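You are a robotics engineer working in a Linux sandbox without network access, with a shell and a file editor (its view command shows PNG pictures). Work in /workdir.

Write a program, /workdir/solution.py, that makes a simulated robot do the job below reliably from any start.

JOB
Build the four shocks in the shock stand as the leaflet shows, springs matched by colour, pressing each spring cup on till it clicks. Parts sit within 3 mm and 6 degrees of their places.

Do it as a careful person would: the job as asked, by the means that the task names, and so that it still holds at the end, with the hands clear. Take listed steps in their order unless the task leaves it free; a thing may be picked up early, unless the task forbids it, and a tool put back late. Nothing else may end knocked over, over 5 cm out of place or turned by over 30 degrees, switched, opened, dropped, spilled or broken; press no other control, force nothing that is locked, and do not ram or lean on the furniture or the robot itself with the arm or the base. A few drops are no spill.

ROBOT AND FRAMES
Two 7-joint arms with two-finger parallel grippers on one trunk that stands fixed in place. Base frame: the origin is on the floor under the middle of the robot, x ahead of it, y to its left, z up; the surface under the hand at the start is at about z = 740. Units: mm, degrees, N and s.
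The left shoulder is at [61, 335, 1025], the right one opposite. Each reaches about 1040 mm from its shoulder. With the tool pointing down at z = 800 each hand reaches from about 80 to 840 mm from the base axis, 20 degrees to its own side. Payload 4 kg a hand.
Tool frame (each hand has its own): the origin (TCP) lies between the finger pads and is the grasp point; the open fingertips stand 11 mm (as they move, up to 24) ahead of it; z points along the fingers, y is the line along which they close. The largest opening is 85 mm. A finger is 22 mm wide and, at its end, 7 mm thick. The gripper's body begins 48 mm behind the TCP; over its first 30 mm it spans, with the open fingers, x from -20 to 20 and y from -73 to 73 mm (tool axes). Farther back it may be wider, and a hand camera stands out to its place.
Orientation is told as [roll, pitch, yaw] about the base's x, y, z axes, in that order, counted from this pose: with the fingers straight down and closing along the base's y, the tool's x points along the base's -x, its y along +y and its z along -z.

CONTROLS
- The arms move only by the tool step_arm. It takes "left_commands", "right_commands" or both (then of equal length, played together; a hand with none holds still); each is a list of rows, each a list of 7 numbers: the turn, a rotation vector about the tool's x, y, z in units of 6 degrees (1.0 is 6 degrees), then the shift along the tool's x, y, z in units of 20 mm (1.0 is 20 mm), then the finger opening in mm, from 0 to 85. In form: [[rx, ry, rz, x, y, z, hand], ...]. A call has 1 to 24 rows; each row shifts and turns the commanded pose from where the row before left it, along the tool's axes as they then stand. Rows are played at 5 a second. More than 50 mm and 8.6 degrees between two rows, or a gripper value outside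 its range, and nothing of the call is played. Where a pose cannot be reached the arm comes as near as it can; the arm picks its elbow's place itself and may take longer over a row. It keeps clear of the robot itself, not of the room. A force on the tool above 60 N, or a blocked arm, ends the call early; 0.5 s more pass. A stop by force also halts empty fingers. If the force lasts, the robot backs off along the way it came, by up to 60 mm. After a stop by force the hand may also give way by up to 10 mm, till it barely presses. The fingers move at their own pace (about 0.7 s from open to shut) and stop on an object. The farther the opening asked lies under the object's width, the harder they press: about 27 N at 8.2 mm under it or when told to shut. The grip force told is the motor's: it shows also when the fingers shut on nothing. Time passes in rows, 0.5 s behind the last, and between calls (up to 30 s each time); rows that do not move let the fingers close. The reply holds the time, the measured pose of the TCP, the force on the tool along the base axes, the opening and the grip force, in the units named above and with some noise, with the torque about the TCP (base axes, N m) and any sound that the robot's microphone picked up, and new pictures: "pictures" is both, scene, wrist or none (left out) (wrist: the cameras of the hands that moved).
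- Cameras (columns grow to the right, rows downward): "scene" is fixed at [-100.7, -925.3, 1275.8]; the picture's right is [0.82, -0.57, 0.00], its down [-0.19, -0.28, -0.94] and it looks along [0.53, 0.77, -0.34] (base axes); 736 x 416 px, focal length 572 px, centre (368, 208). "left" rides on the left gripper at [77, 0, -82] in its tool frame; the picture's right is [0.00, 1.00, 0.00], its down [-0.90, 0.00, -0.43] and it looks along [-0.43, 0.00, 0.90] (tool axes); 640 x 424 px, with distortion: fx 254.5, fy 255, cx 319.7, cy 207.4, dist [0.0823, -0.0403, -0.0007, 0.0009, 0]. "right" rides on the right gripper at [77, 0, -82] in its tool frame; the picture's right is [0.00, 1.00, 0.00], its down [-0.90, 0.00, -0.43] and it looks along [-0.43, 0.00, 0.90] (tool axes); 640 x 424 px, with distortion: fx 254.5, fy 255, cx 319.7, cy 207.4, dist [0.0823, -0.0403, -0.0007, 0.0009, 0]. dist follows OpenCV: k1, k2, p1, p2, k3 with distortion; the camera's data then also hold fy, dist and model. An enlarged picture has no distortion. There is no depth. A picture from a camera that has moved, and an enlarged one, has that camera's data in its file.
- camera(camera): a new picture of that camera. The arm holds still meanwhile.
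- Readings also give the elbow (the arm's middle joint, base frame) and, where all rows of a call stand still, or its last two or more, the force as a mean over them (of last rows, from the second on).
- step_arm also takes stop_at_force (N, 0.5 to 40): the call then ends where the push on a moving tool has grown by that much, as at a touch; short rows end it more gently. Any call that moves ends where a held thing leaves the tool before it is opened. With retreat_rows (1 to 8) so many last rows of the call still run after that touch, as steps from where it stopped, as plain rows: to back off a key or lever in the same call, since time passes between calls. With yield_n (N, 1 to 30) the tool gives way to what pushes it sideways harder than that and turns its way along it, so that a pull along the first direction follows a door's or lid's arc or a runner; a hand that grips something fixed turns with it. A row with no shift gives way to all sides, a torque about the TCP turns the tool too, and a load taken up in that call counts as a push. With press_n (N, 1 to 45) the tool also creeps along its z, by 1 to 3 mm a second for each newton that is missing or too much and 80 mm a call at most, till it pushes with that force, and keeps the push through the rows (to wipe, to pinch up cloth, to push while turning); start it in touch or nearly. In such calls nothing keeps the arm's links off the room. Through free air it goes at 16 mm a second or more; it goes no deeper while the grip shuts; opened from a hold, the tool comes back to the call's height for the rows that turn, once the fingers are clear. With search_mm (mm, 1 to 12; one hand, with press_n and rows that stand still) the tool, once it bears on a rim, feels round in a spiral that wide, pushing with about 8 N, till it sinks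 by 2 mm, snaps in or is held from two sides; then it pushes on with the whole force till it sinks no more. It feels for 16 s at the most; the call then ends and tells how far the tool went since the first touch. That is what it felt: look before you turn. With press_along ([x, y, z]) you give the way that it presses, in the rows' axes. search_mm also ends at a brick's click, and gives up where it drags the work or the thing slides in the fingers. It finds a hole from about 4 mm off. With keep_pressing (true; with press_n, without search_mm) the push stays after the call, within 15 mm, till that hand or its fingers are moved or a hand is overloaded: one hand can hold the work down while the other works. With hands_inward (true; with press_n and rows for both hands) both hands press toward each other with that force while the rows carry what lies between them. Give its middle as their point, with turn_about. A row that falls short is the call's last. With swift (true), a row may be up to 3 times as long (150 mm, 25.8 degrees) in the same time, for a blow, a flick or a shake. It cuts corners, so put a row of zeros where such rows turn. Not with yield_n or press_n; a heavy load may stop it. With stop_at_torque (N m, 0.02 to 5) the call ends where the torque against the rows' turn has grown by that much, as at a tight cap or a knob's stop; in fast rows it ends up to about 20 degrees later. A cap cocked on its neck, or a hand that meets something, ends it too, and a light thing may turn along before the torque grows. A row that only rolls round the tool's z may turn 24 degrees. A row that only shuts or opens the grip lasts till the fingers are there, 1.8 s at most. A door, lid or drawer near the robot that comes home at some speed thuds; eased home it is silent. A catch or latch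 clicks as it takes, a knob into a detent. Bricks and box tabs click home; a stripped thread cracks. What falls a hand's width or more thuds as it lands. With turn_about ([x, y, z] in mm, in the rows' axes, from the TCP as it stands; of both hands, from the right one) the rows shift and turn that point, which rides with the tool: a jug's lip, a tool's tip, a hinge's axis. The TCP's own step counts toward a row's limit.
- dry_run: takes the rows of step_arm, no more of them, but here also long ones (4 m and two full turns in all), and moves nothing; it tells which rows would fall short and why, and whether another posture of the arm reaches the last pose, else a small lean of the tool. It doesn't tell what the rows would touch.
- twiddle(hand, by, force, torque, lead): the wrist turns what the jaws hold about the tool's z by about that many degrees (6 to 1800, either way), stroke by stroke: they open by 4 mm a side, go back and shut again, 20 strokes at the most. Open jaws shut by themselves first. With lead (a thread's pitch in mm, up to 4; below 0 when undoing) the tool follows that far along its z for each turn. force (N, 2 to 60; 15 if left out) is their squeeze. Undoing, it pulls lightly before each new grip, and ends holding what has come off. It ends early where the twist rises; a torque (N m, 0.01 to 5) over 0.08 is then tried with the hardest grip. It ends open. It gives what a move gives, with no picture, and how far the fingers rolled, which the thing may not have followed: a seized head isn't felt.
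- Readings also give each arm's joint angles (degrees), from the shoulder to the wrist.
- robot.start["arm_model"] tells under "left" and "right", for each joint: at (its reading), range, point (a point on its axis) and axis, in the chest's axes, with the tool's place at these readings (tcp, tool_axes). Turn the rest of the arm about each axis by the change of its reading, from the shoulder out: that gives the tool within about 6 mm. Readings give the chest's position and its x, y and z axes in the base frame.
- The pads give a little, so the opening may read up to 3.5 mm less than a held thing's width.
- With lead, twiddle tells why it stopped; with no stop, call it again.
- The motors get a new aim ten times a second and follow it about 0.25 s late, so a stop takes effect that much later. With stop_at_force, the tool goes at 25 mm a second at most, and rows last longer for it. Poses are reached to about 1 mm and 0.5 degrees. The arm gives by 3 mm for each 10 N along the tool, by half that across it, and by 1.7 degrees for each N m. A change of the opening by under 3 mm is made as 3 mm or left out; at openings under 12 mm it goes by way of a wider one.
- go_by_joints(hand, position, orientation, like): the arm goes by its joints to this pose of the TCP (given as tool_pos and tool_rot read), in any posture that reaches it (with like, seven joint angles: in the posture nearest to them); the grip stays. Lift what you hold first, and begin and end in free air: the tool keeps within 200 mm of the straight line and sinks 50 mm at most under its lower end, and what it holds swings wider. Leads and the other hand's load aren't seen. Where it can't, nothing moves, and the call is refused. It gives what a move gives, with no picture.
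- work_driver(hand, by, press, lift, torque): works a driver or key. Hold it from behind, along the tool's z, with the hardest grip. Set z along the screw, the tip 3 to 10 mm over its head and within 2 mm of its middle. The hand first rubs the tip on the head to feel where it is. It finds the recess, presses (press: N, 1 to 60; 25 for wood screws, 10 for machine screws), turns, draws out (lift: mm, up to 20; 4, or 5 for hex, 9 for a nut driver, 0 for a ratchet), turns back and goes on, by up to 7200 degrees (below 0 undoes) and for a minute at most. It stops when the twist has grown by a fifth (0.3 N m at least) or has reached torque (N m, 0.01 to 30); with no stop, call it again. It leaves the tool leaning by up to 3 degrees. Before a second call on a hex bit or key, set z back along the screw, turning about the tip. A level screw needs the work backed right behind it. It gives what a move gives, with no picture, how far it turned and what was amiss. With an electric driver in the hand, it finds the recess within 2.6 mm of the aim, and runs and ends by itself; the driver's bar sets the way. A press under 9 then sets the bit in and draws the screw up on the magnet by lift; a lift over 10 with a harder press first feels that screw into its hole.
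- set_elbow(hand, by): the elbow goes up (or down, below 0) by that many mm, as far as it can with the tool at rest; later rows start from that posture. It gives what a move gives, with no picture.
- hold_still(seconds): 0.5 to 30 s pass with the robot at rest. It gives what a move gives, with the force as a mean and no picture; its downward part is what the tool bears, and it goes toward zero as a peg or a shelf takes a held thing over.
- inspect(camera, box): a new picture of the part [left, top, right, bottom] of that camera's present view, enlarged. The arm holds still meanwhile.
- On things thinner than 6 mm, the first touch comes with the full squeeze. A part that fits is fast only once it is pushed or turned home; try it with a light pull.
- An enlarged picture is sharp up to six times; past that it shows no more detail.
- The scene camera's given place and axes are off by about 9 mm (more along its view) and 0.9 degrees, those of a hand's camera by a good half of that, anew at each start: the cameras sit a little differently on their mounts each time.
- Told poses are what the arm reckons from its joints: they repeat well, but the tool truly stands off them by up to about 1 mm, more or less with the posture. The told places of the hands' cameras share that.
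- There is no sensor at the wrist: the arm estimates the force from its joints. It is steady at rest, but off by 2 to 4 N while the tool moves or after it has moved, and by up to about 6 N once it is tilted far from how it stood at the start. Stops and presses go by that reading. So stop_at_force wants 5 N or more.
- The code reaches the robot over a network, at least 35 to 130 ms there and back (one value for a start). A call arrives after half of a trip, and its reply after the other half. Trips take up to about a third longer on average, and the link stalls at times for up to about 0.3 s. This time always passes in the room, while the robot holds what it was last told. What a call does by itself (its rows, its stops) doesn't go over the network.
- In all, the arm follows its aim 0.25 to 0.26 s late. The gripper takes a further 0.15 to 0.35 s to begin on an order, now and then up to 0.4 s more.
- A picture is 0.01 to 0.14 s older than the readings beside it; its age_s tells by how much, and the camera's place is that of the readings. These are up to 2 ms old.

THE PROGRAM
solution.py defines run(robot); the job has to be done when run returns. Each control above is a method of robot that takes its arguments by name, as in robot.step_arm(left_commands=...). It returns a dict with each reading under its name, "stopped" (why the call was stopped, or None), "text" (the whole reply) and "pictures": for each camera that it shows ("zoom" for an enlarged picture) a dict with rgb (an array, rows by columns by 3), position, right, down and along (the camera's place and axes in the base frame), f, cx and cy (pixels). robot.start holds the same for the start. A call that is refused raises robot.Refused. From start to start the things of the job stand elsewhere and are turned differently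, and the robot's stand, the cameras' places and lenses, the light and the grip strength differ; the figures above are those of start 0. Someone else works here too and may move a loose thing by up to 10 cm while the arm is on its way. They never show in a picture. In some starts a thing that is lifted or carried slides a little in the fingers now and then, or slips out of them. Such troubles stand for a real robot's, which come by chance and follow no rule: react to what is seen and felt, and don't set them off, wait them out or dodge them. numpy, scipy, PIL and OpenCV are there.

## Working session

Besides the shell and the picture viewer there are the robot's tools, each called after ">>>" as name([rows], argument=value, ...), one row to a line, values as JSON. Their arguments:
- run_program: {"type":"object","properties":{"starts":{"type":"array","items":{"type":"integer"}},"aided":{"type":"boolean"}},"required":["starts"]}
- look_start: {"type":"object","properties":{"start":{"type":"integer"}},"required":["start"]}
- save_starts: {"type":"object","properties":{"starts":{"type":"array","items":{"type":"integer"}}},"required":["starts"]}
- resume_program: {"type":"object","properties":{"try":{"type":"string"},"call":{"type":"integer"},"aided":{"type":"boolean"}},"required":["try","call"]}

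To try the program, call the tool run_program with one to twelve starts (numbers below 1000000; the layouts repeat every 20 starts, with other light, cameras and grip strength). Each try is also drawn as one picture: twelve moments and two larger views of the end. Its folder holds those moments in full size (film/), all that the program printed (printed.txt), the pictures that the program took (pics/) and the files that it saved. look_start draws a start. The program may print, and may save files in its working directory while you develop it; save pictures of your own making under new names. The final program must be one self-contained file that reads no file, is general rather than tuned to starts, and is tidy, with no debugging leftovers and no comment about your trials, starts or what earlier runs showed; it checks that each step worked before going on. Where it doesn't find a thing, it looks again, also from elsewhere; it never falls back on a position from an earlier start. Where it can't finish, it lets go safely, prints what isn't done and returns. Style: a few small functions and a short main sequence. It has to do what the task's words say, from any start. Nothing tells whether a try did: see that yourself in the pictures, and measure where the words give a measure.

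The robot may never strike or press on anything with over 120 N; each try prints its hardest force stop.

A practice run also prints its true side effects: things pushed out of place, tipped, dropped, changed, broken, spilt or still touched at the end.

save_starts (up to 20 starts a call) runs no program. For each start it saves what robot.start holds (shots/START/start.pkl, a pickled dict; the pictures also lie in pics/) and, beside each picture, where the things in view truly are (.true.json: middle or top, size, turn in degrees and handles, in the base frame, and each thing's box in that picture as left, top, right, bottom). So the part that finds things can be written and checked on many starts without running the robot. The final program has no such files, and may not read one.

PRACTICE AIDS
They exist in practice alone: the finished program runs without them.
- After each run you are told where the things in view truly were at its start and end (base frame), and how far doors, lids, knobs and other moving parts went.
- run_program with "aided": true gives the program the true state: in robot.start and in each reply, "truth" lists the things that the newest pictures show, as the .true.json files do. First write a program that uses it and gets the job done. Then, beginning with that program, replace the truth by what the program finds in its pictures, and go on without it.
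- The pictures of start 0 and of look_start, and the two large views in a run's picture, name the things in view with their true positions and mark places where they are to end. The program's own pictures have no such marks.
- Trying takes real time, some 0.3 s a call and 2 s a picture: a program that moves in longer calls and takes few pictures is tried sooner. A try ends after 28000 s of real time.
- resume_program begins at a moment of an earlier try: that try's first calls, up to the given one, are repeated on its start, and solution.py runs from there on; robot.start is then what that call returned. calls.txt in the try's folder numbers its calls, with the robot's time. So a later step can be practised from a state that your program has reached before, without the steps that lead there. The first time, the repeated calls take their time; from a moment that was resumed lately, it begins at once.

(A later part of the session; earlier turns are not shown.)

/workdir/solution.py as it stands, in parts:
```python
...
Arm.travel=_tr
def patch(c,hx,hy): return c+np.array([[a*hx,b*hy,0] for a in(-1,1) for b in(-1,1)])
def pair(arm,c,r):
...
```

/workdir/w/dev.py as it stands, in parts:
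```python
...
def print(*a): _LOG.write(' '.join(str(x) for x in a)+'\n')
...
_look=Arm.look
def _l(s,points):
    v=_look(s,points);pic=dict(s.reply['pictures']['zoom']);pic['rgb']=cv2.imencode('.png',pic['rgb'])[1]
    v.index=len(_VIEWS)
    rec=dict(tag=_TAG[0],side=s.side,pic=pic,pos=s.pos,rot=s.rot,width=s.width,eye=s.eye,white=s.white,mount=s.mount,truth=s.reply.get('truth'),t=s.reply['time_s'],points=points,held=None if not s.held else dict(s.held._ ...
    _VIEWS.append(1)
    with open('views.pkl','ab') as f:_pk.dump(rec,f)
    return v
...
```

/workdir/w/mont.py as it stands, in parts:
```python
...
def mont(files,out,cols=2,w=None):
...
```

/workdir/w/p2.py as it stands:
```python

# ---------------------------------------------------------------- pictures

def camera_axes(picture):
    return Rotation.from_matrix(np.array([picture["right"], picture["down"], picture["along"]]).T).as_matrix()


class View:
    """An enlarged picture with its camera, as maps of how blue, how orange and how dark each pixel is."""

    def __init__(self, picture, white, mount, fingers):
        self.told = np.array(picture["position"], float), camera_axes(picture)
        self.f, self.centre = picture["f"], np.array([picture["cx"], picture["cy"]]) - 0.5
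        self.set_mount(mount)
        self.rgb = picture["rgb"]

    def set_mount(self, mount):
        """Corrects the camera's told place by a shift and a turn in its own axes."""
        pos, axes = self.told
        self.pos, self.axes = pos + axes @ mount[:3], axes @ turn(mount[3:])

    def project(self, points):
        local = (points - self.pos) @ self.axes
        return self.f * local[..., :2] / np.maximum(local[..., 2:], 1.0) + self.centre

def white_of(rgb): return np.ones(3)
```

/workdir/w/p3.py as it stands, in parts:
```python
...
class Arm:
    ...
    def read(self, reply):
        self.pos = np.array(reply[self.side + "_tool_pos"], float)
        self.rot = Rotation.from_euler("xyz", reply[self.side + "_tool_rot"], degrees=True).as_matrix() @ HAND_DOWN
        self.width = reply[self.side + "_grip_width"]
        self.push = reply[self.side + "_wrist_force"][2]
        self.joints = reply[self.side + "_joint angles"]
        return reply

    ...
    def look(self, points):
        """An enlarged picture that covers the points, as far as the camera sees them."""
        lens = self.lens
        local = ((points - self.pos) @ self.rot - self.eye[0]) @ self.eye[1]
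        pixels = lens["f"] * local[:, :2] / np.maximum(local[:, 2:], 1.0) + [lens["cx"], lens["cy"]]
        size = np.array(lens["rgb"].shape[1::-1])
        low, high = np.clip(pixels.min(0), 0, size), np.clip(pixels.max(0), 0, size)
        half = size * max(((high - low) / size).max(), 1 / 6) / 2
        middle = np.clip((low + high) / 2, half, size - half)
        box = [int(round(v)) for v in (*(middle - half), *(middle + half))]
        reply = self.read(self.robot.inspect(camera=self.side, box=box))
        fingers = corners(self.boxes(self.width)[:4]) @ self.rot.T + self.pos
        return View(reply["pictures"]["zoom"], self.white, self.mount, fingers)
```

```bash
cd /workdir; for d in runs/006_start55 runs/006_start24; do ls $d; cat $d/log.txt; cat $d/calls.txt | cut -c1-300; cat $d/printed.txt | tail -20; done; cat w/last.sh; python3 - <<'E'
import pickle
L=pickle.load(open('/workdir/runs/004_start2/log.pkl','rb'))
for l in L[:3]:
    print(l[0],l[1],list(l[2].keys()), l[2]['text'][:400])
E
```

```text
calls.txt
film
film.png
log.txt
pics
printed.txt
solution.py
     travel 3.1 right [ 400. -420.  980.] w76 D440 q [-40  12 -30 107   7  62  98]
     travel 12.5 left [560.9 158.6 917. ] w66 D565 q [  2  40 -30  80  21  66  98]
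1 0.1 s camera
2 3.1 s step_arm
3 8.5 s step_arm
4 12.5 s step_arm
5 12.6 s inspect
Traceback (most recent call last):
  File "solution.py", line 260, in run
    arm.travel(arm.drawn_in(p,rot),rot);arm.look(pts)
                                        ~~~~~~~~^^^^^
  File "solution.py", line 230, in _l
    v=_look(s,points);pic=dict(s.reply['pictures']['zoom']);pic['rgb']=cv2.imencode('.png',pic['rgb'])[1]
  File "solution.py", line 212, in look
    reply = self.read(self.robot.inspect(camera=self.side, box=box))
  File "solution.py", line 224, in _r
    s.reply=reply;_read(s,reply)
                  ~~~~~^^^^^^^^^
  File "solution.py", line 119, in read
    self.pos = np.array(reply[self.side + "_tool_pos"], float)
                        ~~~~~^^^^^^^^^^^^^^^^^^^^^^^^^
KeyError: 'left_tool_pos'
calls.txt
film
film.png
log.txt
pics
printed.txt
solution.py
     travel 3.0 right [ 400. -420.  980.] w75 D441 q [-58  18 -54 107  16  64  88]
     travel 4.6 left [485.6  79.2 917. ] w66 D536 q [ 14  35 -26  87  16  62 101]
1 0.1 s camera
2 3.0 s step_arm
3 4.6 s step_arm
4 4.7 s inspect
Traceback (most recent call last):
  File "solution.py", line 260, in run
    arm.travel(arm.drawn_in(p,rot),rot);arm.look(pts)
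                                        ~~~~~~~~^^^^^
  File "solution.py", line 230, in _l
    v=_look(s,points);pic=dict(s.reply['pictures']['zoom']);pic['rgb']=cv2.imencode('.png',pic['rgb'])[1]
  File "solution.py", line 212, in look
    reply = self.read(self.robot.inspect(camera=self.side, box=box))
  File "solution.py", line 224, in _r
    s.reply=reply;_read(s,reply)
                  ~~~~~^^^^^^^^^
  File "solution.py", line 119, in read
    self.pos = np.array(reply[self.side + "_tool_pos"], float)
                        ~~~~~^^^^^^^^^^^^^^^^^^^^^^^^^
KeyError: 'left_tool_pos'
d=$(ls -d runs/* | tail -1)
python3 -c "
import pickle,sys;sys.path.insert(0,'w');from mont import mont
L=pickle.load(open('$d/log.pkl','rb'))
mont([l[2]['pictures']['zoom']['rgb'][:,:,::-1] for l in L[$1]],'w/a.png',${2:-4},${3:-460})"
pre left ['stopped', 'text', '2.14 times; it has an f, cx and cy of its own', 'truth', 'pictures'] 2.14 times; it has an f, cx and cy of its own
held left ['stopped', 'text', '1.69 times; it has an f, cx and cy of its own', 'truth', 'pictures'] 1.69 times; it has an f, cx and cy of its own
take right ['stopped', 'text', '2.44 times; it has an f, cx and cy of its own', 'truth', 'pictures'] 2.44 times; it has an f, cx and cy of its own
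```

```bash
cd /workdir; python3 - <<'E'
s=open('solution.py').read()
i=s.find('def patch(c')
open('w/collect.py','w').write(s[i:])
p=open('w/p3.py').read()
p=p.replace('''        reply = self.read(self.robot.inspect(camera=self.side, box=box))
''','''        picture = self.robot.inspect(camera=self.side, box=box)["pictures"]["zoom"]
''').replace('View(reply["pictures"]["zoom"], self','View(picture, self')
open('w/p3.py','w').write(p)
d=open('w/dev.py').read()
d=d.replace('''    v=_look(s,points);pic=dict(s.reply['pictures']['zoom'])''','''    got=[];rb=s.robot
    class _R:
        def inspect(_,**k): got.append(rb.inspect(**k));return got[-1]
    s.robot=_R()
    try: v=_look(s,points)
    finally: s.robot=rb
    pic=dict(got[-1]['pictures']['zoom'])''').replace("truth=s.reply.get('truth'),t=s.reply['time_s']","truth=got[-1].get('truth'),t=s.reply['time_s']")
d=d.replace("    _VIEWS.append(1)\n","    _VIEWS.append(1);print('     look',v.index,_TAG[0],s.side)\n")
open('w/dev.py','w').write(d)
E
cat w/p1.py w/p2.py w/p3.py w/dev.py w/collect.py > solution.py; python3 -c "import ast;ast.parse(open('solution.py').read())"; rm -f log.txt
```

```text
(no output)
```

>>> run_program(starts=[24], aided=true)

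```text
start 24: the program ran to its end; ended at 73 s after 60 calls; force stops 0; side effects: none; picture: runs/007_start24/film.png
truly, at the start (base frame, mm): shock stand middle [457.0, 59.0, 757.0], turned 133.0 degrees; short shock absorber middle [453.0, 359.0, 764.0], turned 92.0 degrees; long shock absorber middle [464.0, 314.0, 764.0], turned 92.0 degrees; long shock absorber middle [466.0, 268.0, 764.0], turned 92.0 degrees; short shock absorber middle [458.0, 222.0, 764.0], turned 92.0 degrees; long coil spring middle [506.0, -153.0, 782.0], turned -96.0 degrees; short coil spring middle [501.0, -199.0, 773.0], turned -96.0 degrees; short coil spring middle [527.0, -252.0, 773.0], turned -96.0 degrees; long coil spring middle [514.0, -294.0, 782.0], turned -25.0 degrees; spring cup middle [410.0, -132.0, 750.0], turned -145.0 degrees; spring cup middle [462.0, -167.0, 752.0], turned 121.0 degrees; spring cup middle [412.0, -232.0, 752.0], turned 143.0 degrees; spring cup middle [432.0, -284.0, 752.0], turned -96.0 degrees; peg board middle [469.0, -218.0, 751.0], turned -96.0 degrees; notched board middle [466.0, 291.0, 752.0], turned -88.0 degrees; leaflet middle [698.0, 73.0, 873.0], turned -92.0 degrees
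truly, at the end (base frame, mm): shock stand middle [457.0, 59.0, 757.0], turned 133.0 degrees; short shock absorber middle [453.0, 359.0, 764.0], turned 92.0 degrees; long shock absorber middle [464.0, 314.0, 764.0], turned 92.0 degrees; long shock absorber middle [466.0, 268.0, 764.0], turned 92.0 degrees; short shock absorber middle [458.0, 222.0, 764.0], turned 92.0 degrees; long coil spring middle [506.0, -153.0, 782.0], turned -96.0 degrees; short coil spring middle [501.0, -199.0, 773.0], turned -96.0 degrees; short coil spring middle [527.0, -252.0, 773.0], turned -96.0 degrees; long coil spring middle [514.0, -294.0, 782.0], turned -25.0 degrees; spring cup middle [410.0, -132.0, 750.0], turned -145.0 degrees; spring cup middle [462.0, -167.0, 752.0], turned 121.0 degrees; spring cup middle [412.0, -232.0, 752.0], turned 143.0 degrees; spring cup middle [432.0, -284.0, 752.0], turned -96.0 degrees; notched board middle [466.0, 291.0, 752.0], turned -88.0 degrees; sensor plug middle [584.0, 535.0, 746.0], turned 90.0 degrees; peg board middle [469.0, -218.0, 751.0], turned -96.0 degrees
```

```bash
cd /workdir; cat runs/007_start24/log.txt; cat > w/lv.py <<'E'
import pickle,cv2,numpy as np,glob
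def load(d):
    if isinstance(d,int): d=glob.glob('/workdir/runs/%03d_*'%d)[0]
    out=[]
    with open(d+'/views.pkl','rb') as f:
        while True:
            try: r=pickle.load(f)
            except EOFError: break
            out.append(r)
    return out
def rgb(r): return cv2.imdecode(r['pic']['rgb'],1)
def pic(r): p=dict(r['pic']);p['rgb']=rgb(r);return p
E
python3 - <<'E'
import sys;sys.path.insert(0,'w')
from lv import *;from mont import mont
L=load(7);print(len(L),rgb(L[0]).shape)
mont([rgb(r)[:,:,::-1] for r in L],'w/a.png',5,400)
E
```

```text
     travel 3.0 right [ 400. -420.  980.] w75 D441 q [-58  18 -54 107  16  64  88]
     travel 4.6 left [485.6  79.2 917. ] w66 D536 q [ 14  35 -26  87  16  62 101]
     look 0 cal left
     travel 7.4 left [442.1  90.7 917. ] w147 D497 q [27 27 -7 97  4 56 29]
     look 1 cal left
     travel 10.3 left [423.2  49.8 917. ] w233 D504 q [ 47  28  14  96  -7  57 -46]
     look 2 cal left
     travel 12.9 left [358.  135.3 904.3] w169 D252 q [ 22   6 -11 143  -2   1  15]
     look 3 cal left
     travel 15.7 left [ 410.   344.5 1032. ] w88 D472 q [-20   8 -20 101   3  71  90]
     look 4 survey left
     travel 17.1 left [ 520.   344.5 1032. ] w88 D559 q [-16  23 -22  82   9  77  84]
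     look 5 survey left
     travel 18.5 left [493. 401. 914.] w81 D481 q [-23  27 -20  99  11  56  89]
     look 6 pair short shock absorber left
     travel 19.8 left [383. 401. 914.] w78 D385 q [-30  15 -21 118   7  48  95]
     look 7 pair short shock absorber left
     travel 22.8 left [453. 359. 916.] w178 D442 q [ -6  21  -2 107   1  53   1]
     look 8 near short shock absorber left
     travel 28.6 left [400. 420. 980.] w76 D439 q [-30  11 -17 108   4  62 101]
     travel 32.3 right [488.6  43.9 917. ] w66 D608 q [ 17  52 -54  69  41  78  87]
     look 9 cal right
     travel 35.1 right [447.6  25.3 917. ] w148 D567 q [ 22  41 -37  80  25  67  13]
     look 10 cal right
     travel 38.7 right [422.2  62.4 917. ] w232 D575 q [ 38  38 -17  79  11  65 -61]
     look 11 cal right
     travel 41.2 right [372.2 -32.8 904.3] w169 D317 q [ 32  14 -13 132  41   5 -29]
     look 12 cal right
     travel 43.8 right [ 410.  -226.5 1032. ] w106 D486 q [-32  19 -64  98  17  74  55]
     look 13 survey right
     travel 45.2 right [ 520.  -226.5 1032. ] w103 D571 q [-19  34 -56  78  28  83  54]
     look 14 survey right
     travel 46.5 right [ 541. -241.  914.] w100 D531 q [-19  42 -52  88  35  68  51]
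     look 15 pair short coil spring right
     travel 47.7 right [ 431. -241.  914.] w103 D433 q [-26  30 -56 109  30  57  46]
     look 16 pair short coil spring right
     travel 49.8 right [ 501. -199.  916.] w146 D505 q [-10  35 -42  94  26  62  11]
     look 17 near short coil spring right
     travel 54.0 right [ 450. -174.  914.] w112 D468 q [-14  34 -54 102  32  60  38]
     look 18 pair spring cup right
     travel 56.0 right [ 340. -174.  914.] w119 D381 q [-18  23 -61 118  25  53  33]
     look 19 pair spring cup right
     travel 57.9 right [ 410. -132.  916.] w159 D453 q [ -2  28 -44 105  23  56  -2]
     look 20 near spring cup right
     travel 62.6 right [ 392. -209.  914.] w110 D409 q [-23  27 -58 114  28  54  40]
     look 21 pair spring cup right
     travel 64.6 right [ 502. -209.  914.] w105 D503 q [-17  39 -53  94  33  64  45]
     look 22 pair spring cup right
     travel 66.4 right [ 462. -167.  916.] w152 D482 q [ -6  31 -42  99  24  59   6]
     look 23 near spring cup right
     travel 72.9 right [ 400. -420.  980.] w75 D441 q [-65  22 -66 107  22  66  81]
24 (422, 640, 3)
```

View /workdir/w/a.png

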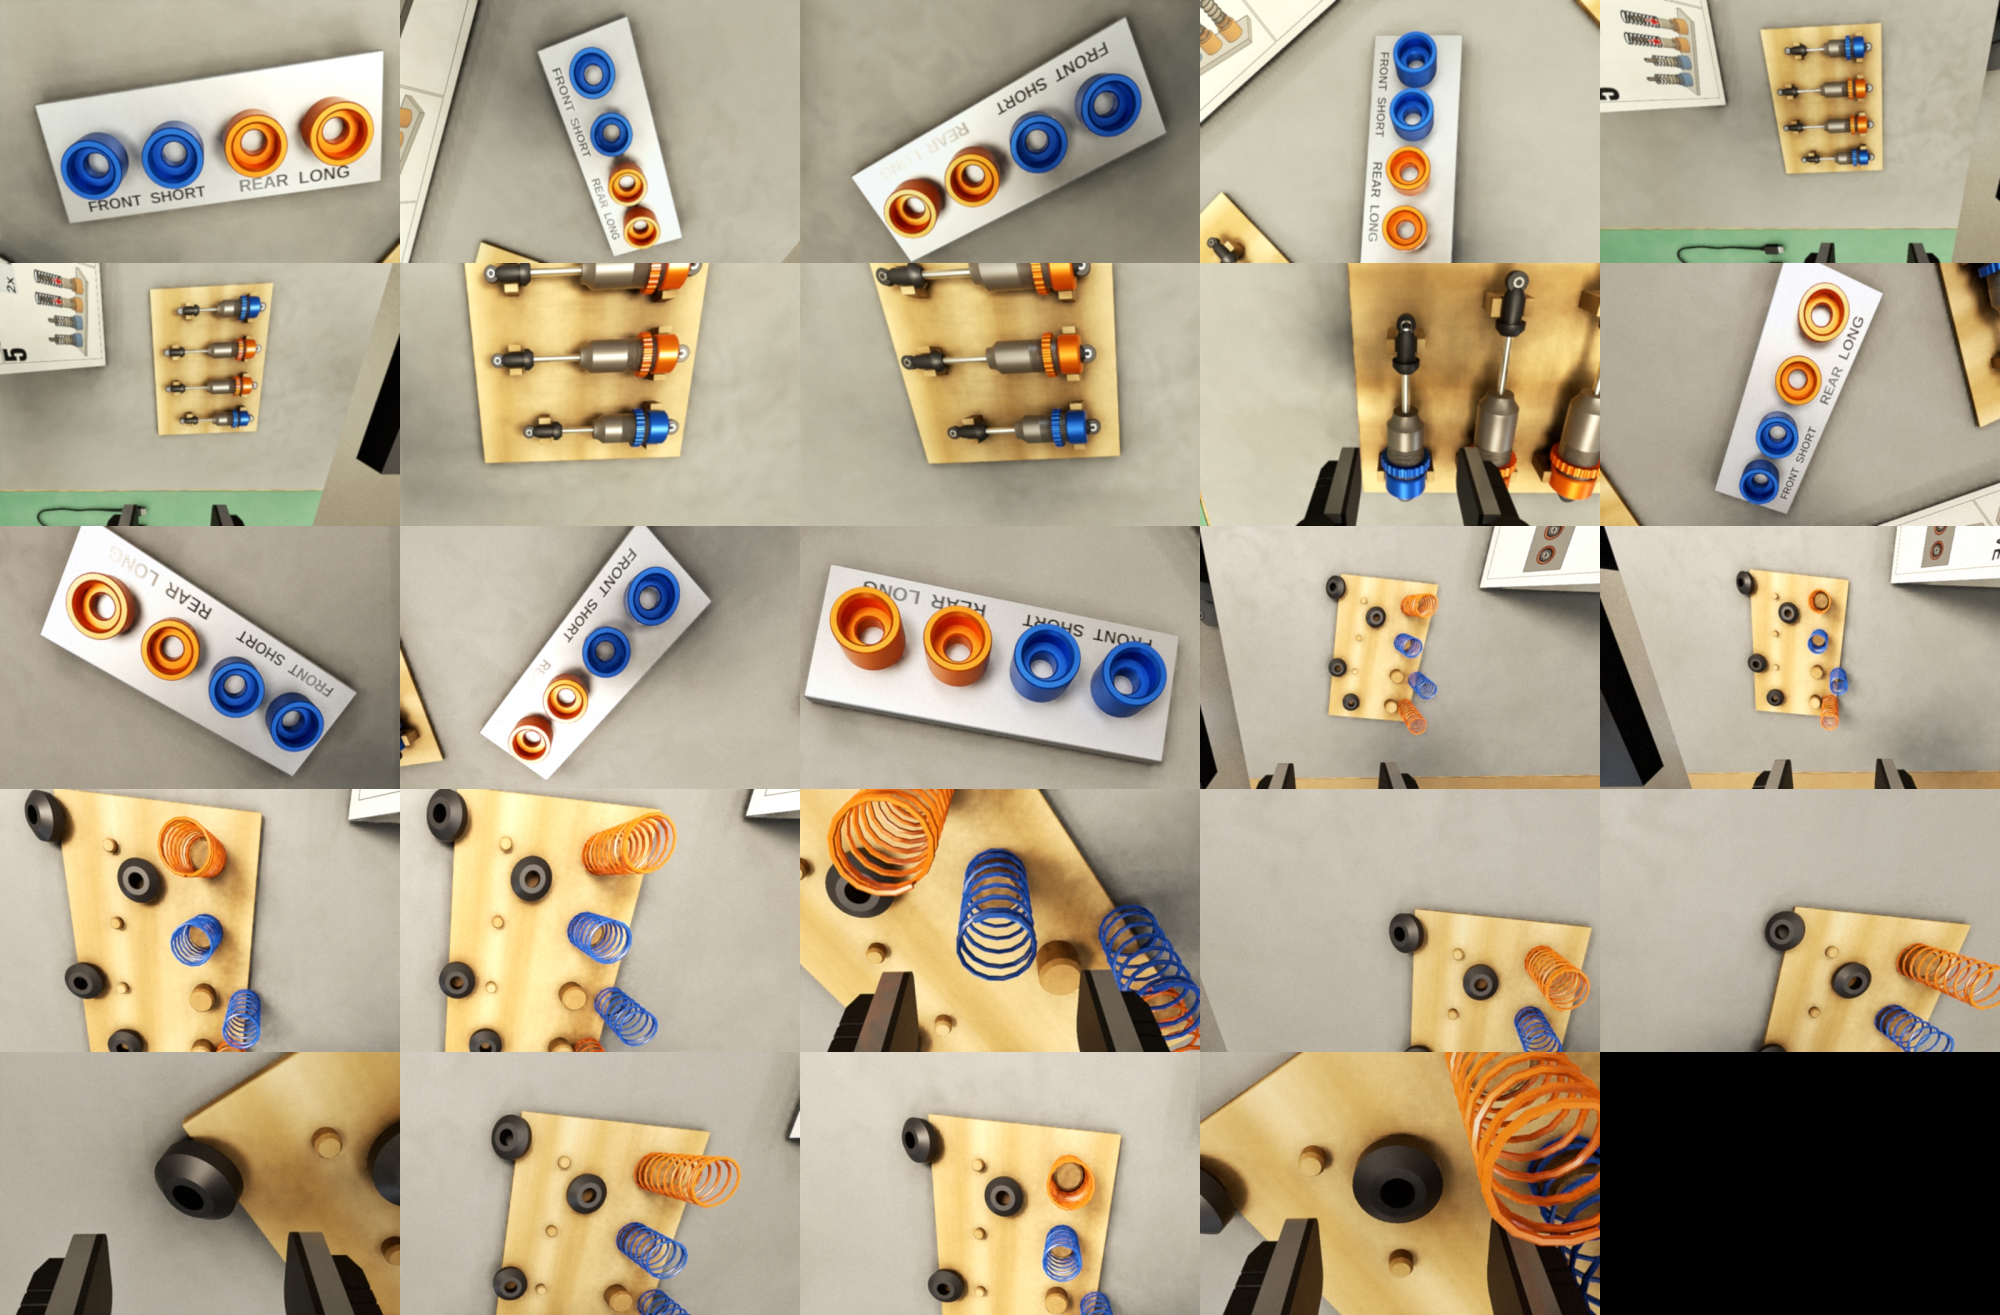

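>>> run_program(starts=[46,12,34,55,16,70], aided=true)

```text
start 46: the program ran to its end; ended at 84 s after 68 calls; force stops 0; side effects: none; picture: runs/008_start46/film.png
truly, at the start (base frame, mm): shock stand middle [553.0, 129.0, 757.0], turned 105.0 degrees; short shock absorber middle [483.0, 453.0, 764.0], turned 87.0 degrees; long shock absorber middle [490.0, 406.0, 764.0], turned 87.0 degrees; long shock absorber middle [487.0, 360.0, 764.0], turned 87.0 degrees; short shock absorber middle [475.0, 315.0, 764.0], turned 87.0 degrees; long coil spring middle [506.0, -48.0, 782.0], turned 10.0 degrees; short coil spring middle [550.0, -97.0, 773.0], turned -90.0 degrees; short coil spring middle [576.0, -143.0, 773.0], turned 38.0 degrees; long coil spring middle [618.0, -195.0, 752.0], turned 88.0 degrees; spring cup middle [457.0, -16.0, 749.0], turned -5.0 degrees; spring cup middle [490.0, -97.0, 752.0], turned -90.0 degrees; spring cup middle [490.0, -143.0, 752.0], turned -90.0 degrees; spring cup middle [490.0, -189.0, 752.0], turned -90.0 degrees; notched board middle [489.0, 383.0, 752.0], turned -93.0 degrees; peg board middle [520.0, -120.0, 751.0], turned -90.0 degrees; leaflet middle [783.0, 167.0, 873.0], turned -79.0 degrees
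truly, at the end (base frame, mm): shock stand middle [553.0, 129.0, 757.0], turned 105.0 degrees; short shock absorber middle [483.0, 453.0, 764.0], turned 87.0 degrees; long shock absorber middle [490.0, 406.0, 764.0], turned 87.0 degrees; long shock absorber middle [487.0, 360.0, 764.0], turned 87.0 degrees; short shock absorber middle [475.0, 315.0, 764.0], turned 87.0 degrees; long coil spring middle [506.0, -48.0, 782.0], turned 10.0 degrees; short coil spring middle [550.0, -97.0, 773.0], turned -90.0 degrees; short coil spring middle [576.0, -143.0, 773.0], turned 38.0 degrees; long coil spring middle [618.0, -195.0, 752.0], turned 88.0 degrees; spring cup middle [457.0, -16.0, 749.0], turned -5.0 degrees; spring cup middle [490.0, -97.0, 752.0], turned -90.0 degrees; spring cup middle [490.0, -143.0, 752.0], turned -90.0 degrees; spring cup middle [490.0, -189.0, 752.0], turned -90.0 degrees; notched board middle [489.0, 383.0, 752.0], turned -93.0 degrees; sensor plug middle [635.0, 635.0, 746.0], turned 90.0 degrees; peg board middle [520.0, -120.0, 751.0], turned -90.0 degrees

start 12: the program crashed; ended at 14 s after 10 calls; force stops 0; side effects: none; picture: runs/008_start12/film.png
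truly, at the start (base frame, mm): shock stand middle [445.0, 128.0, 757.0], turned 170.0 degrees; short shock absorber middle [465.0, 462.0, 764.0], turned 76.0 degrees; long shock absorber middle [463.0, 415.0, 764.0], turned 76.0 degrees; long shock absorber middle [452.0, 371.0, 764.0], turned 76.0 degrees; short shock absorber middle [433.0, 328.0, 764.0], turned 76.0 degrees; long coil spring middle [508.0, 20.0, 752.0], turned -1.0 degrees; short coil spring middle [506.0, -102.0, 773.0], turned -96.0 degrees; short coil spring middle [527.0, -145.0, 773.0], turned -76.0 degrees; long coil spring middle [571.0, -210.0, 752.0], turned 80.0 degrees; spring cup middle [422.0, -19.0, 750.0], turned -177.0 degrees; spring cup middle [446.0, -96.0, 752.0], turned -96.0 degrees; spring cup middle [442.0, -141.0, 752.0], turned -96.0 degrees; spring cup middle [437.0, -187.0, 752.0], turned -96.0 degrees; peg board middle [474.0, -121.0, 751.0], turned -96.0 degrees; leaflet middle [698.0, 184.0, 873.0], turned -98.0 degrees; notched board middle [459.0, 393.0, 752.0], turned -104.0 degrees
truly, at the end (base frame, mm): shock stand middle [445.0, 128.0, 757.0], turned 170.0 degrees; short shock absorber middle [465.0, 462.0, 764.0], turned 76.0 degrees; long shock absorber middle [463.0, 415.0, 764.0], turned 76.0 degrees; long shock absorber middle [452.0, 371.0, 764.0], turned 76.0 degrees; short shock absorber middle [433.0, 328.0, 764.0], turned 76.0 degrees; long coil spring middle [508.0, 20.0, 752.0], turned -1.0 degrees; short coil spring middle [506.0, -102.0, 773.0], turned -96.0 degrees; short coil spring middle [527.0, -145.0, 773.0], turned -76.0 degrees; long coil spring middle [571.0, -210.0, 752.0], turned 80.0 degrees; spring cup middle [422.0, -19.0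, 750.0], turned -177.0 degrees; spring cup middle [446.0, -96.0, 752.0], turned -96.0 degrees; spring cup middle [442.0, -141.0, 752.0], turned -96.0 degrees; spring cup middle [437.0, -187.0, 752.0], turned -96.0 degrees; notched board middle [459.0, 393.0, 752.0], turned -104.0 degrees; leaflet middle [698.0, 184.0, 873.0], turned -98.0 degrees; peg board middle [474.0, -121.0, 751.0], turned -96.0 degrees
Traceback (most recent call last):
  File "solution.py", line 266, in run
    arm.travel(arm.drawn_in(p,rot),rot);arm.look(pts)
    ~~~~~~~~~~^^^^^^^^^^^^^^^^^^^^^^^^^
  File "solution.py", line 245, in _tr
    w=s.winding(pos,rot);_travel(s,pos,rot);print('     travel',s.reply['time_s'],s.side,pos,'w%d D%d'%(w,s.stretch(pos,rot)),'q',np.round(s.joints).astype(int))
                         ~~~~~~~^^^^^^^^^^^
  File "solution.py", line 187, in travel
    self.read(self.robot.go_by_joints(hand=self.side, position=pos.tolist(), orientation=angles.tolist(),
              ~~~~~~~~~~~~~~~~~~~~~~~^^^^^^^^^^^^^^^^^^^^^^^^^^^^^^^^^^^^^^^^^^^^^^^^^^^^^^^^^^^^^^^^^^^^
Refused: it found no way there; nothing moved

start 34: the program ran to its end; ended at 66 s after 60 calls; force stops 0; side effects: none; picture: runs/008_start34/film.png
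truly, at the start (base frame, mm): shock stand middle [579.0, -65.0, 757.0], turned -38.0 degrees; short shock absorber middle [556.0, 248.0, 764.0], turned 74.0 degrees; long shock absorber middle [552.0, 202.0, 764.0], turned 74.0 degrees; long shock absorber middle [539.0, 157.0, 764.0], turned 74.0 degrees; short shock absorber middle [518.0, 116.0, 764.0], turned 74.0 degrees; long coil spring middle [603.0, -220.0, 782.0], turned 146.0 degrees; short coil spring middle [585.0, -271.0, 773.0], turned -2.0 degrees; short coil spring middle [577.0, -319.0, 773.0], turned -142.0 degrees; long coil spring middle [607.0, -394.0, 782.0], turned 115.0 degrees; spring cup middle [540.0, -239.0, 752.0], turned -96.0 degrees; spring cup middle [508.0, -279.0, 752.0], turned 169.0 degrees; spring cup middle [531.0, -331.0, 752.0], turned -96.0 degrees; spring cup middle [527.0, -376.0, 752.0], turned -96.0 degrees; peg board middle [563.0, -311.0, 751.0], turned -96.0 degrees; notched board middle [546.0, 179.0, 752.0], turned -106.0 degrees; leaflet middle [829.0, -35.0, 873.0], turned -101.0 degrees
truly, at the end (base frame, mm): shock stand middle [579.0, -65.0, 757.0], turned -38.0 degrees; short shock absorber middle [556.0, 248.0, 764.0], turned 74.0 degrees; long shock absorber middle [552.0, 202.0, 764.0], turned 74.0 degrees; long shock absorber middle [539.0, 157.0, 764.0], turned 74.0 degrees; short shock absorber middle [518.0, 116.0, 764.0], turned 74.0 degrees; long coil spring middle [603.0, -220.0, 782.0], turned 146.0 degrees; short coil spring middle [585.0, -271.0, 773.0], turned -2.0 degrees; short coil spring middle [577.0, -319.0, 773.0], turned -142.0 degrees; long coil spring middle [607.0, -394.0, 782.0], turned 115.0 degrees; spring cup middle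 [540.0, -239.0, 752.0], turned -96.0 degrees; spring cup middle [508.0, -279.0, 752.0], turned 169.0 degrees; spring cup middle [531.0, -331.0, 752.0], turned -96.0 degrees; spring cup middle [527.0, -376.0, 752.0], turned -96.0 degrees; peg board middle [563.0, -311.0, 751.0], turned -96.0 degrees; sensor plug middle [684.0, 435.0, 746.0], turned 90.0 degrees; notched board middle [546.0, 179.0, 752.0], turned -106.0 degrees

start 55: the program ran to its end; ended at 92 s after 69 calls; force stops 0; side effects: none; picture: runs/008_start55/film.png
truly, at the start (base frame, mm): shock stand middle [537.0, 133.0, 757.0], turned -82.0 degrees; short shock absorber middle [506.0, 460.0, 764.0], turned 84.0 degrees; long shock absorber middle [510.0, 413.0, 764.0], turned 84.0 degrees; long shock absorber middle [505.0, 367.0, 764.0], turned 84.0 degrees; short shock absorber middle [491.0, 322.0, 764.0], turned 84.0 degrees; long coil spring middle [660.0, -29.0, 752.0], turned 169.0 degrees; short coil spring middle [562.0, -125.0, 773.0], turned -95.0 degrees; short coil spring middle [558.0, -171.0, 773.0], turned -95.0 degrees; long coil spring middle [554.0, -216.0, 782.0], turned -95.0 degrees; spring cup middle [391.0, -48.0, 746.0], turned 96.0 degrees; spring cup middle [521.0, -110.0, 752.0], turned 92.0 degrees; spring cup middle [473.0, -148.0, 752.0], turned 127.0 degrees; spring cup middle [494.0, -211.0, 752.0], turned -95.0 degrees; notched board middle [508.0, 390.0, 752.0], turned -96.0 degrees; peg board middle [530.0, -145.0, 751.0], turned -95.0 degrees; leaflet middle [760.0, 207.0, 873.0], turned -86.0 degrees
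truly, at the end (base frame, mm): shock stand middle [537.0, 133.0, 757.0], turned -82.0 degrees; short shock absorber middle [506.0, 460.0, 764.0], turned 84.0 degrees; long shock absorber middle [510.0, 413.0, 764.0], turned 84.0 degrees; long shock absorber middle [505.0, 367.0, 764.0], turned 84.0 degrees; short shock absorber middle [491.0, 322.0, 764.0], turned 84.0 degrees; long coil spring middle [660.0, -29.0, 752.0], turned 169.0 degrees; short coil spring middle [562.0, -125.0, 773.0], turned -94.0 degrees; short coil spring middle [558.0, -171.0, 773.0], turned -95.0 degrees; long coil spring middle [554.0, -216.0, 782.0], turned -95.0 degrees; spring cup middle [391.0, -48.0, 746.0], turned 96.0 degrees; spring cup middle [521.0, -110.0, 752.0], turned 92.0 degrees; spring cup middle [473.0, -148.0, 752.0], turned 127.0 degrees; spring cup middle [494.0, -211.0, 752.0], turned -95.0 degrees; notched board middle [508.0, 390.0, 752.0], turned -96.0 degrees; peg board middle [530.0, -145.0, 751.0], turned -95.0 degrees; sensor plug middle [635.0, 635.0, 746.0], turned 90.0 degrees

start 16: the program ran to its end; ended at 85 s after 68 calls; force stops 0; side effects: none; picture: runs/008_start16/film.png
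truly, at the start (base frame, mm): shock stand middle [510.0, 78.0, 757.0], turned -18.0 degrees; short shock absorber middle [502.0, 405.0, 764.0], turned 116.0 degrees; long shock absorber middle [530.0, 368.0, 764.0], turned 116.0 degrees; long shock absorber middle [550.0, 326.0, 764.0], turned 116.0 degrees; short shock absorber middle [561.0, 281.0, 764.0], turned 116.0 degrees; long coil spring middle [624.0, -92.0, 752.0], turned 91.0 degrees; short coil spring middle [550.0, -147.0, 773.0], turned -90.0 degrees; short coil spring middle [550.0, -193.0, 773.0], turned -90.0 degrees; long coil spring middle [550.0, -239.0, 782.0], turned -90.0 degrees; spring cup middle [534.0, -80.0, 752.0], turned -13.0 degrees; spring cup middle [459.0, -114.0, 752.0], turned 74.0 degrees; spring cup middle [492.0, -167.0, 752.0], turned -75.0 degrees; spring cup middle [490.0, -239.0, 752.0], turned -90.0 degrees; peg board middle [520.0, -170.0, 751.0], turned -90.0 degrees; notched board middle [541.0, 347.0, 752.0], turned -64.0 degrees; leaflet middle [770.0, 110.0, 873.0], turned -92.0 degrees
truly, at the end (base frame, mm): shock stand middle [510.0, 78.0, 757.0], turned -18.0 degrees; short shock absorber middle [502.0, 405.0, 764.0], turned 116.0 degrees; long shock absorber middle [530.0, 368.0, 764.0], turned 116.0 degrees; long shock absorber middle [550.0, 326.0, 764.0], turned 116.0 degrees; short shock absorber middle [561.0, 281.0, 764.0], turned 116.0 degrees; long coil spring middle [624.0, -92.0, 752.0], turned 91.0 degrees; short coil spring middle [550.0, -147.0, 773.0], turned -90.0 degrees; short coil spring middle [550.0, -193.0, 773.0], turned -90.0 degrees; long coil spring middle [550.0, -239.0, 782.0], turned -90.0 degrees; spring cup middle [534.0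, -80.0, 752.0], turned -13.0 degrees; spring cup middle [459.0, -114.0, 752.0], turned 74.0 degrees; spring cup middle [492.0, -167.0, 752.0], turned -75.0 degrees; spring cup middle [490.0, -239.0, 752.0], turned -90.0 degrees; notched board middle [541.0, 347.0, 752.0], turned -64.0 degrees; peg board middle [520.0, -170.0, 751.0], turned -90.0 degrees; sensor plug middle [634.0, 585.0, 746.0], turned 90.0 degrees

start 70: the program ran to its end; ended at 96 s after 77 calls; force stops 0; side effects: none; picture: runs/008_start70/film.png
truly, at the start (base frame, mm): shock stand middle [528.0, -12.0, 757.0], turned 53.0 degrees; short shock absorber middle [491.0, 312.0, 764.0], turned 108.0 degrees; long shock absorber middle [514.0, 271.0, 764.0], turned 108.0 degrees; long shock absorber middle [528.0, 228.0, 764.0], turned 108.0 degrees; short shock absorber middle [534.0, 181.0, 764.0], turned 108.0 degrees; long coil spring middle [618.0, -204.0, 752.0], turned 91.0 degrees; short coil spring middle [550.0, -247.0, 773.0], turned -90.0 degrees; short coil spring middle [550.0, -293.0, 773.0], turned -90.0 degrees; long coil spring middle [540.0, -409.0, 752.0], turned -4.0 degrees; spring cup middle [449.0, -211.0, 749.0], turned -93.0 degrees; spring cup middle [490.0, -247.0, 752.0], turned -90.0 degrees; spring cup middle [490.0, -293.0, 752.0], turned -90.0 degrees; spring cup middle [490.0, -339.0, 752.0], turned -90.0 degrees; notched board middle [522.0, 250.0, 752.0], turned -72.0 degrees; leaflet middle [756.0, -28.0, 873.0], turned -85.0 degrees; peg board middle [520.0, -270.0, 751.0], turned -90.0 degrees
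truly, at the end (base frame, mm): shock stand middle [528.0, -12.0, 757.0], turned 53.0 degrees; short shock absorber middle [491.0, 312.0, 764.0], turned 108.0 degrees; long shock absorber middle [514.0, 271.0, 764.0], turned 108.0 degrees; long shock absorber middle [528.0, 228.0, 764.0], turned 108.0 degrees; short shock absorber middle [534.0, 181.0, 764.0], turned 108.0 degrees; long coil spring middle [618.0, -204.0, 752.0], turned 91.0 degrees; short coil spring middle [550.0, -247.0, 773.0], turned -90.0 degrees; short coil spring middle [550.0, -293.0, 773.0], turned -90.0 degrees; long coil spring middle [540.0, -409.0, 752.0], turned -4.0 degrees; spring cup middle [449.0, -211.0, 749.0], turned -93.0 degrees; spring cup middle [490.0, -247.0, 752.0], turned -90.0 degrees; spring cup middle [490.0, -293.0, 752.0], turned -90.0 degrees; spring cup middle [490.0, -339.0, 752.0], turned -90.0 degrees; peg board middle [520.0, -270.0, 751.0], turned -90.0 degrees; notched board middle [522.0, 250.0, 752.0], turned -72.0 degrees; sensor plug middle [634.0, 485.0, 746.0], turned 90.0 degrees
```

```bash
cd /workdir; ls runs
```

```text
002_start2
003_start2
004_start2
005_start2
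006_start12
006_start16
006_start24
006_start34
006_start46
006_start55
007_start24
008_start12
008_start16
008_start34
008_start46
008_start55
008_start70
```

```bash
cd /workdir; cat runs/008_start12/log.txt | tail -5; grep -h '!' runs/008*/log.txt | head; python3 - <<'E'
import sys,pickle;sys.path.insert(0,'w')
from lv import *;from mont import mont
np.set_printoptions(precision=2,suppress=True,linewidth=200)
def white_of(rgb):
    px=rgb.reshape(-1,3).astype(np.float32)[::7]
    return np.median(px[(px.min(1)>.7*px.max(1))&(px.max(1)>70)],0)
for i in range(20):
    s=pickle.load(open(f'shots/{i}/start.pkl','rb'))
    print(i,[white_of(s['pictures'][c]['rgb']) for c in('left','right')],end=' ' if i%2==0 else '\n')
ims=[]
for d in ['007_start24','008_start46','008_start34','008_start55','008_start16','008_start70']:
    L=load('runs/'+d)
    for k in (4,13):
        r=L[k];im=rgb(r).astype(np.float32)
        w=white_of(cv2.imread(sorted(glob.glob(f"runs/{d}/pics/*{r['side']}*.png"))[0])[:,:,::-1]) if glob.glob(f"runs/{d}/pics/*{r['side']}*.png") else white_of(im)
        R,G,B=np.moveaxis(im/w,2,0)
        blue=(B-(R+G)/2)/(B+.1);orange=(R-G)/(R+.1);dark=1-np.maximum(R,B)
        m=np.dstack([np.clip(blue/.5,0,1),np.clip((dark-.3)/.3,0,1),np.clip((orange-.15)/.25,0,1)])*255
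        ims+=[im[:,:,::-1].astype(np.uint8),m.astype(np.uint8)]
mont(ims,'w/a.png',4,500)
E
ls runs/007_start24/pics | head -5
```

```text
     look 0 cal left
     travel 8.0 left [426.2 157.5 917. ] w147 D447 q [166 -29 128 107  27  57   8]
     look 1 cal left
     travel 10.9 left [412.7 114.6 917. ] w233 D455 q [170 -32 122 106  32  60 -83]
     look 2 cal left
0 [array([167., 162., 147.], dtype=float32), array([152., 143., 133.], dtype=float32)] 1 [array([186., 181., 167.], dtype=float32), array([184., 175., 162.], dtype=float32)]
2 [array([204., 207., 193.], dtype=float32), array([178., 175., 169.], dtype=float32)] 3 [array([186., 185., 176.], dtype=float32), array([191., 189., 180.], dtype=float32)]
4 [array([194., 166., 145.], dtype=float32), array([182., 163., 144.], dtype=float32)] 5 [array([204., 193., 180.], dtype=float32), array([206., 191., 181.], dtype=float32)]
6 [array([156., 155., 144.], dtype=float32), array([141., 136., 129.], dtype=float32)] 7 [array([184., 188., 173.], dtype=float32), array([186., 177., 165.], dtype=float32)]
8 [array([168., 159., 151.], dtype=float32), array([178., 179., 178.], dtype=float32)] 9 [array([178., 177., 157.], dtype=float32), array([162., 156., 140.], dtype=float32)]
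10 [array([138., 137., 136.], dtype=float32), array([151., 137., 130.], dtype=float32)] 11 [array([172., 171., 160.], dtype=float32), array([152., 145., 140.], dtype=float32)]
12 [array([157., 148., 136.], dtype=float32), array([138., 150., 152.], dtype=float32)] 13 [array([168., 161., 148.], dtype=float32), array([179., 162., 149.], dtype=float32)]
14 [array([212., 208., 197.], dtype=float32), array([180., 169., 160.], dtype=float32)] 15 [array([173., 169., 158.], dtype=float32), array([154., 147., 142.], dtype=float32)]
16 [array([163., 159., 145.], dtype=float32), array([139., 135., 122.], dtype=float32)] 17 [array([194., 192., 182.], dtype=float32), array([173., 169., 159.], dtype=float32)]
18 [array([205., 197., 188.], dtype=float32), array([204., 201., 193.], dtype=float32)] 19 [array([149., 144., 139.], dtype=float32), array([154., 148., 140.], dtype=float32)]
000_left.json
000_left.png
000_right.json
000_right.png
000_scene.json
```

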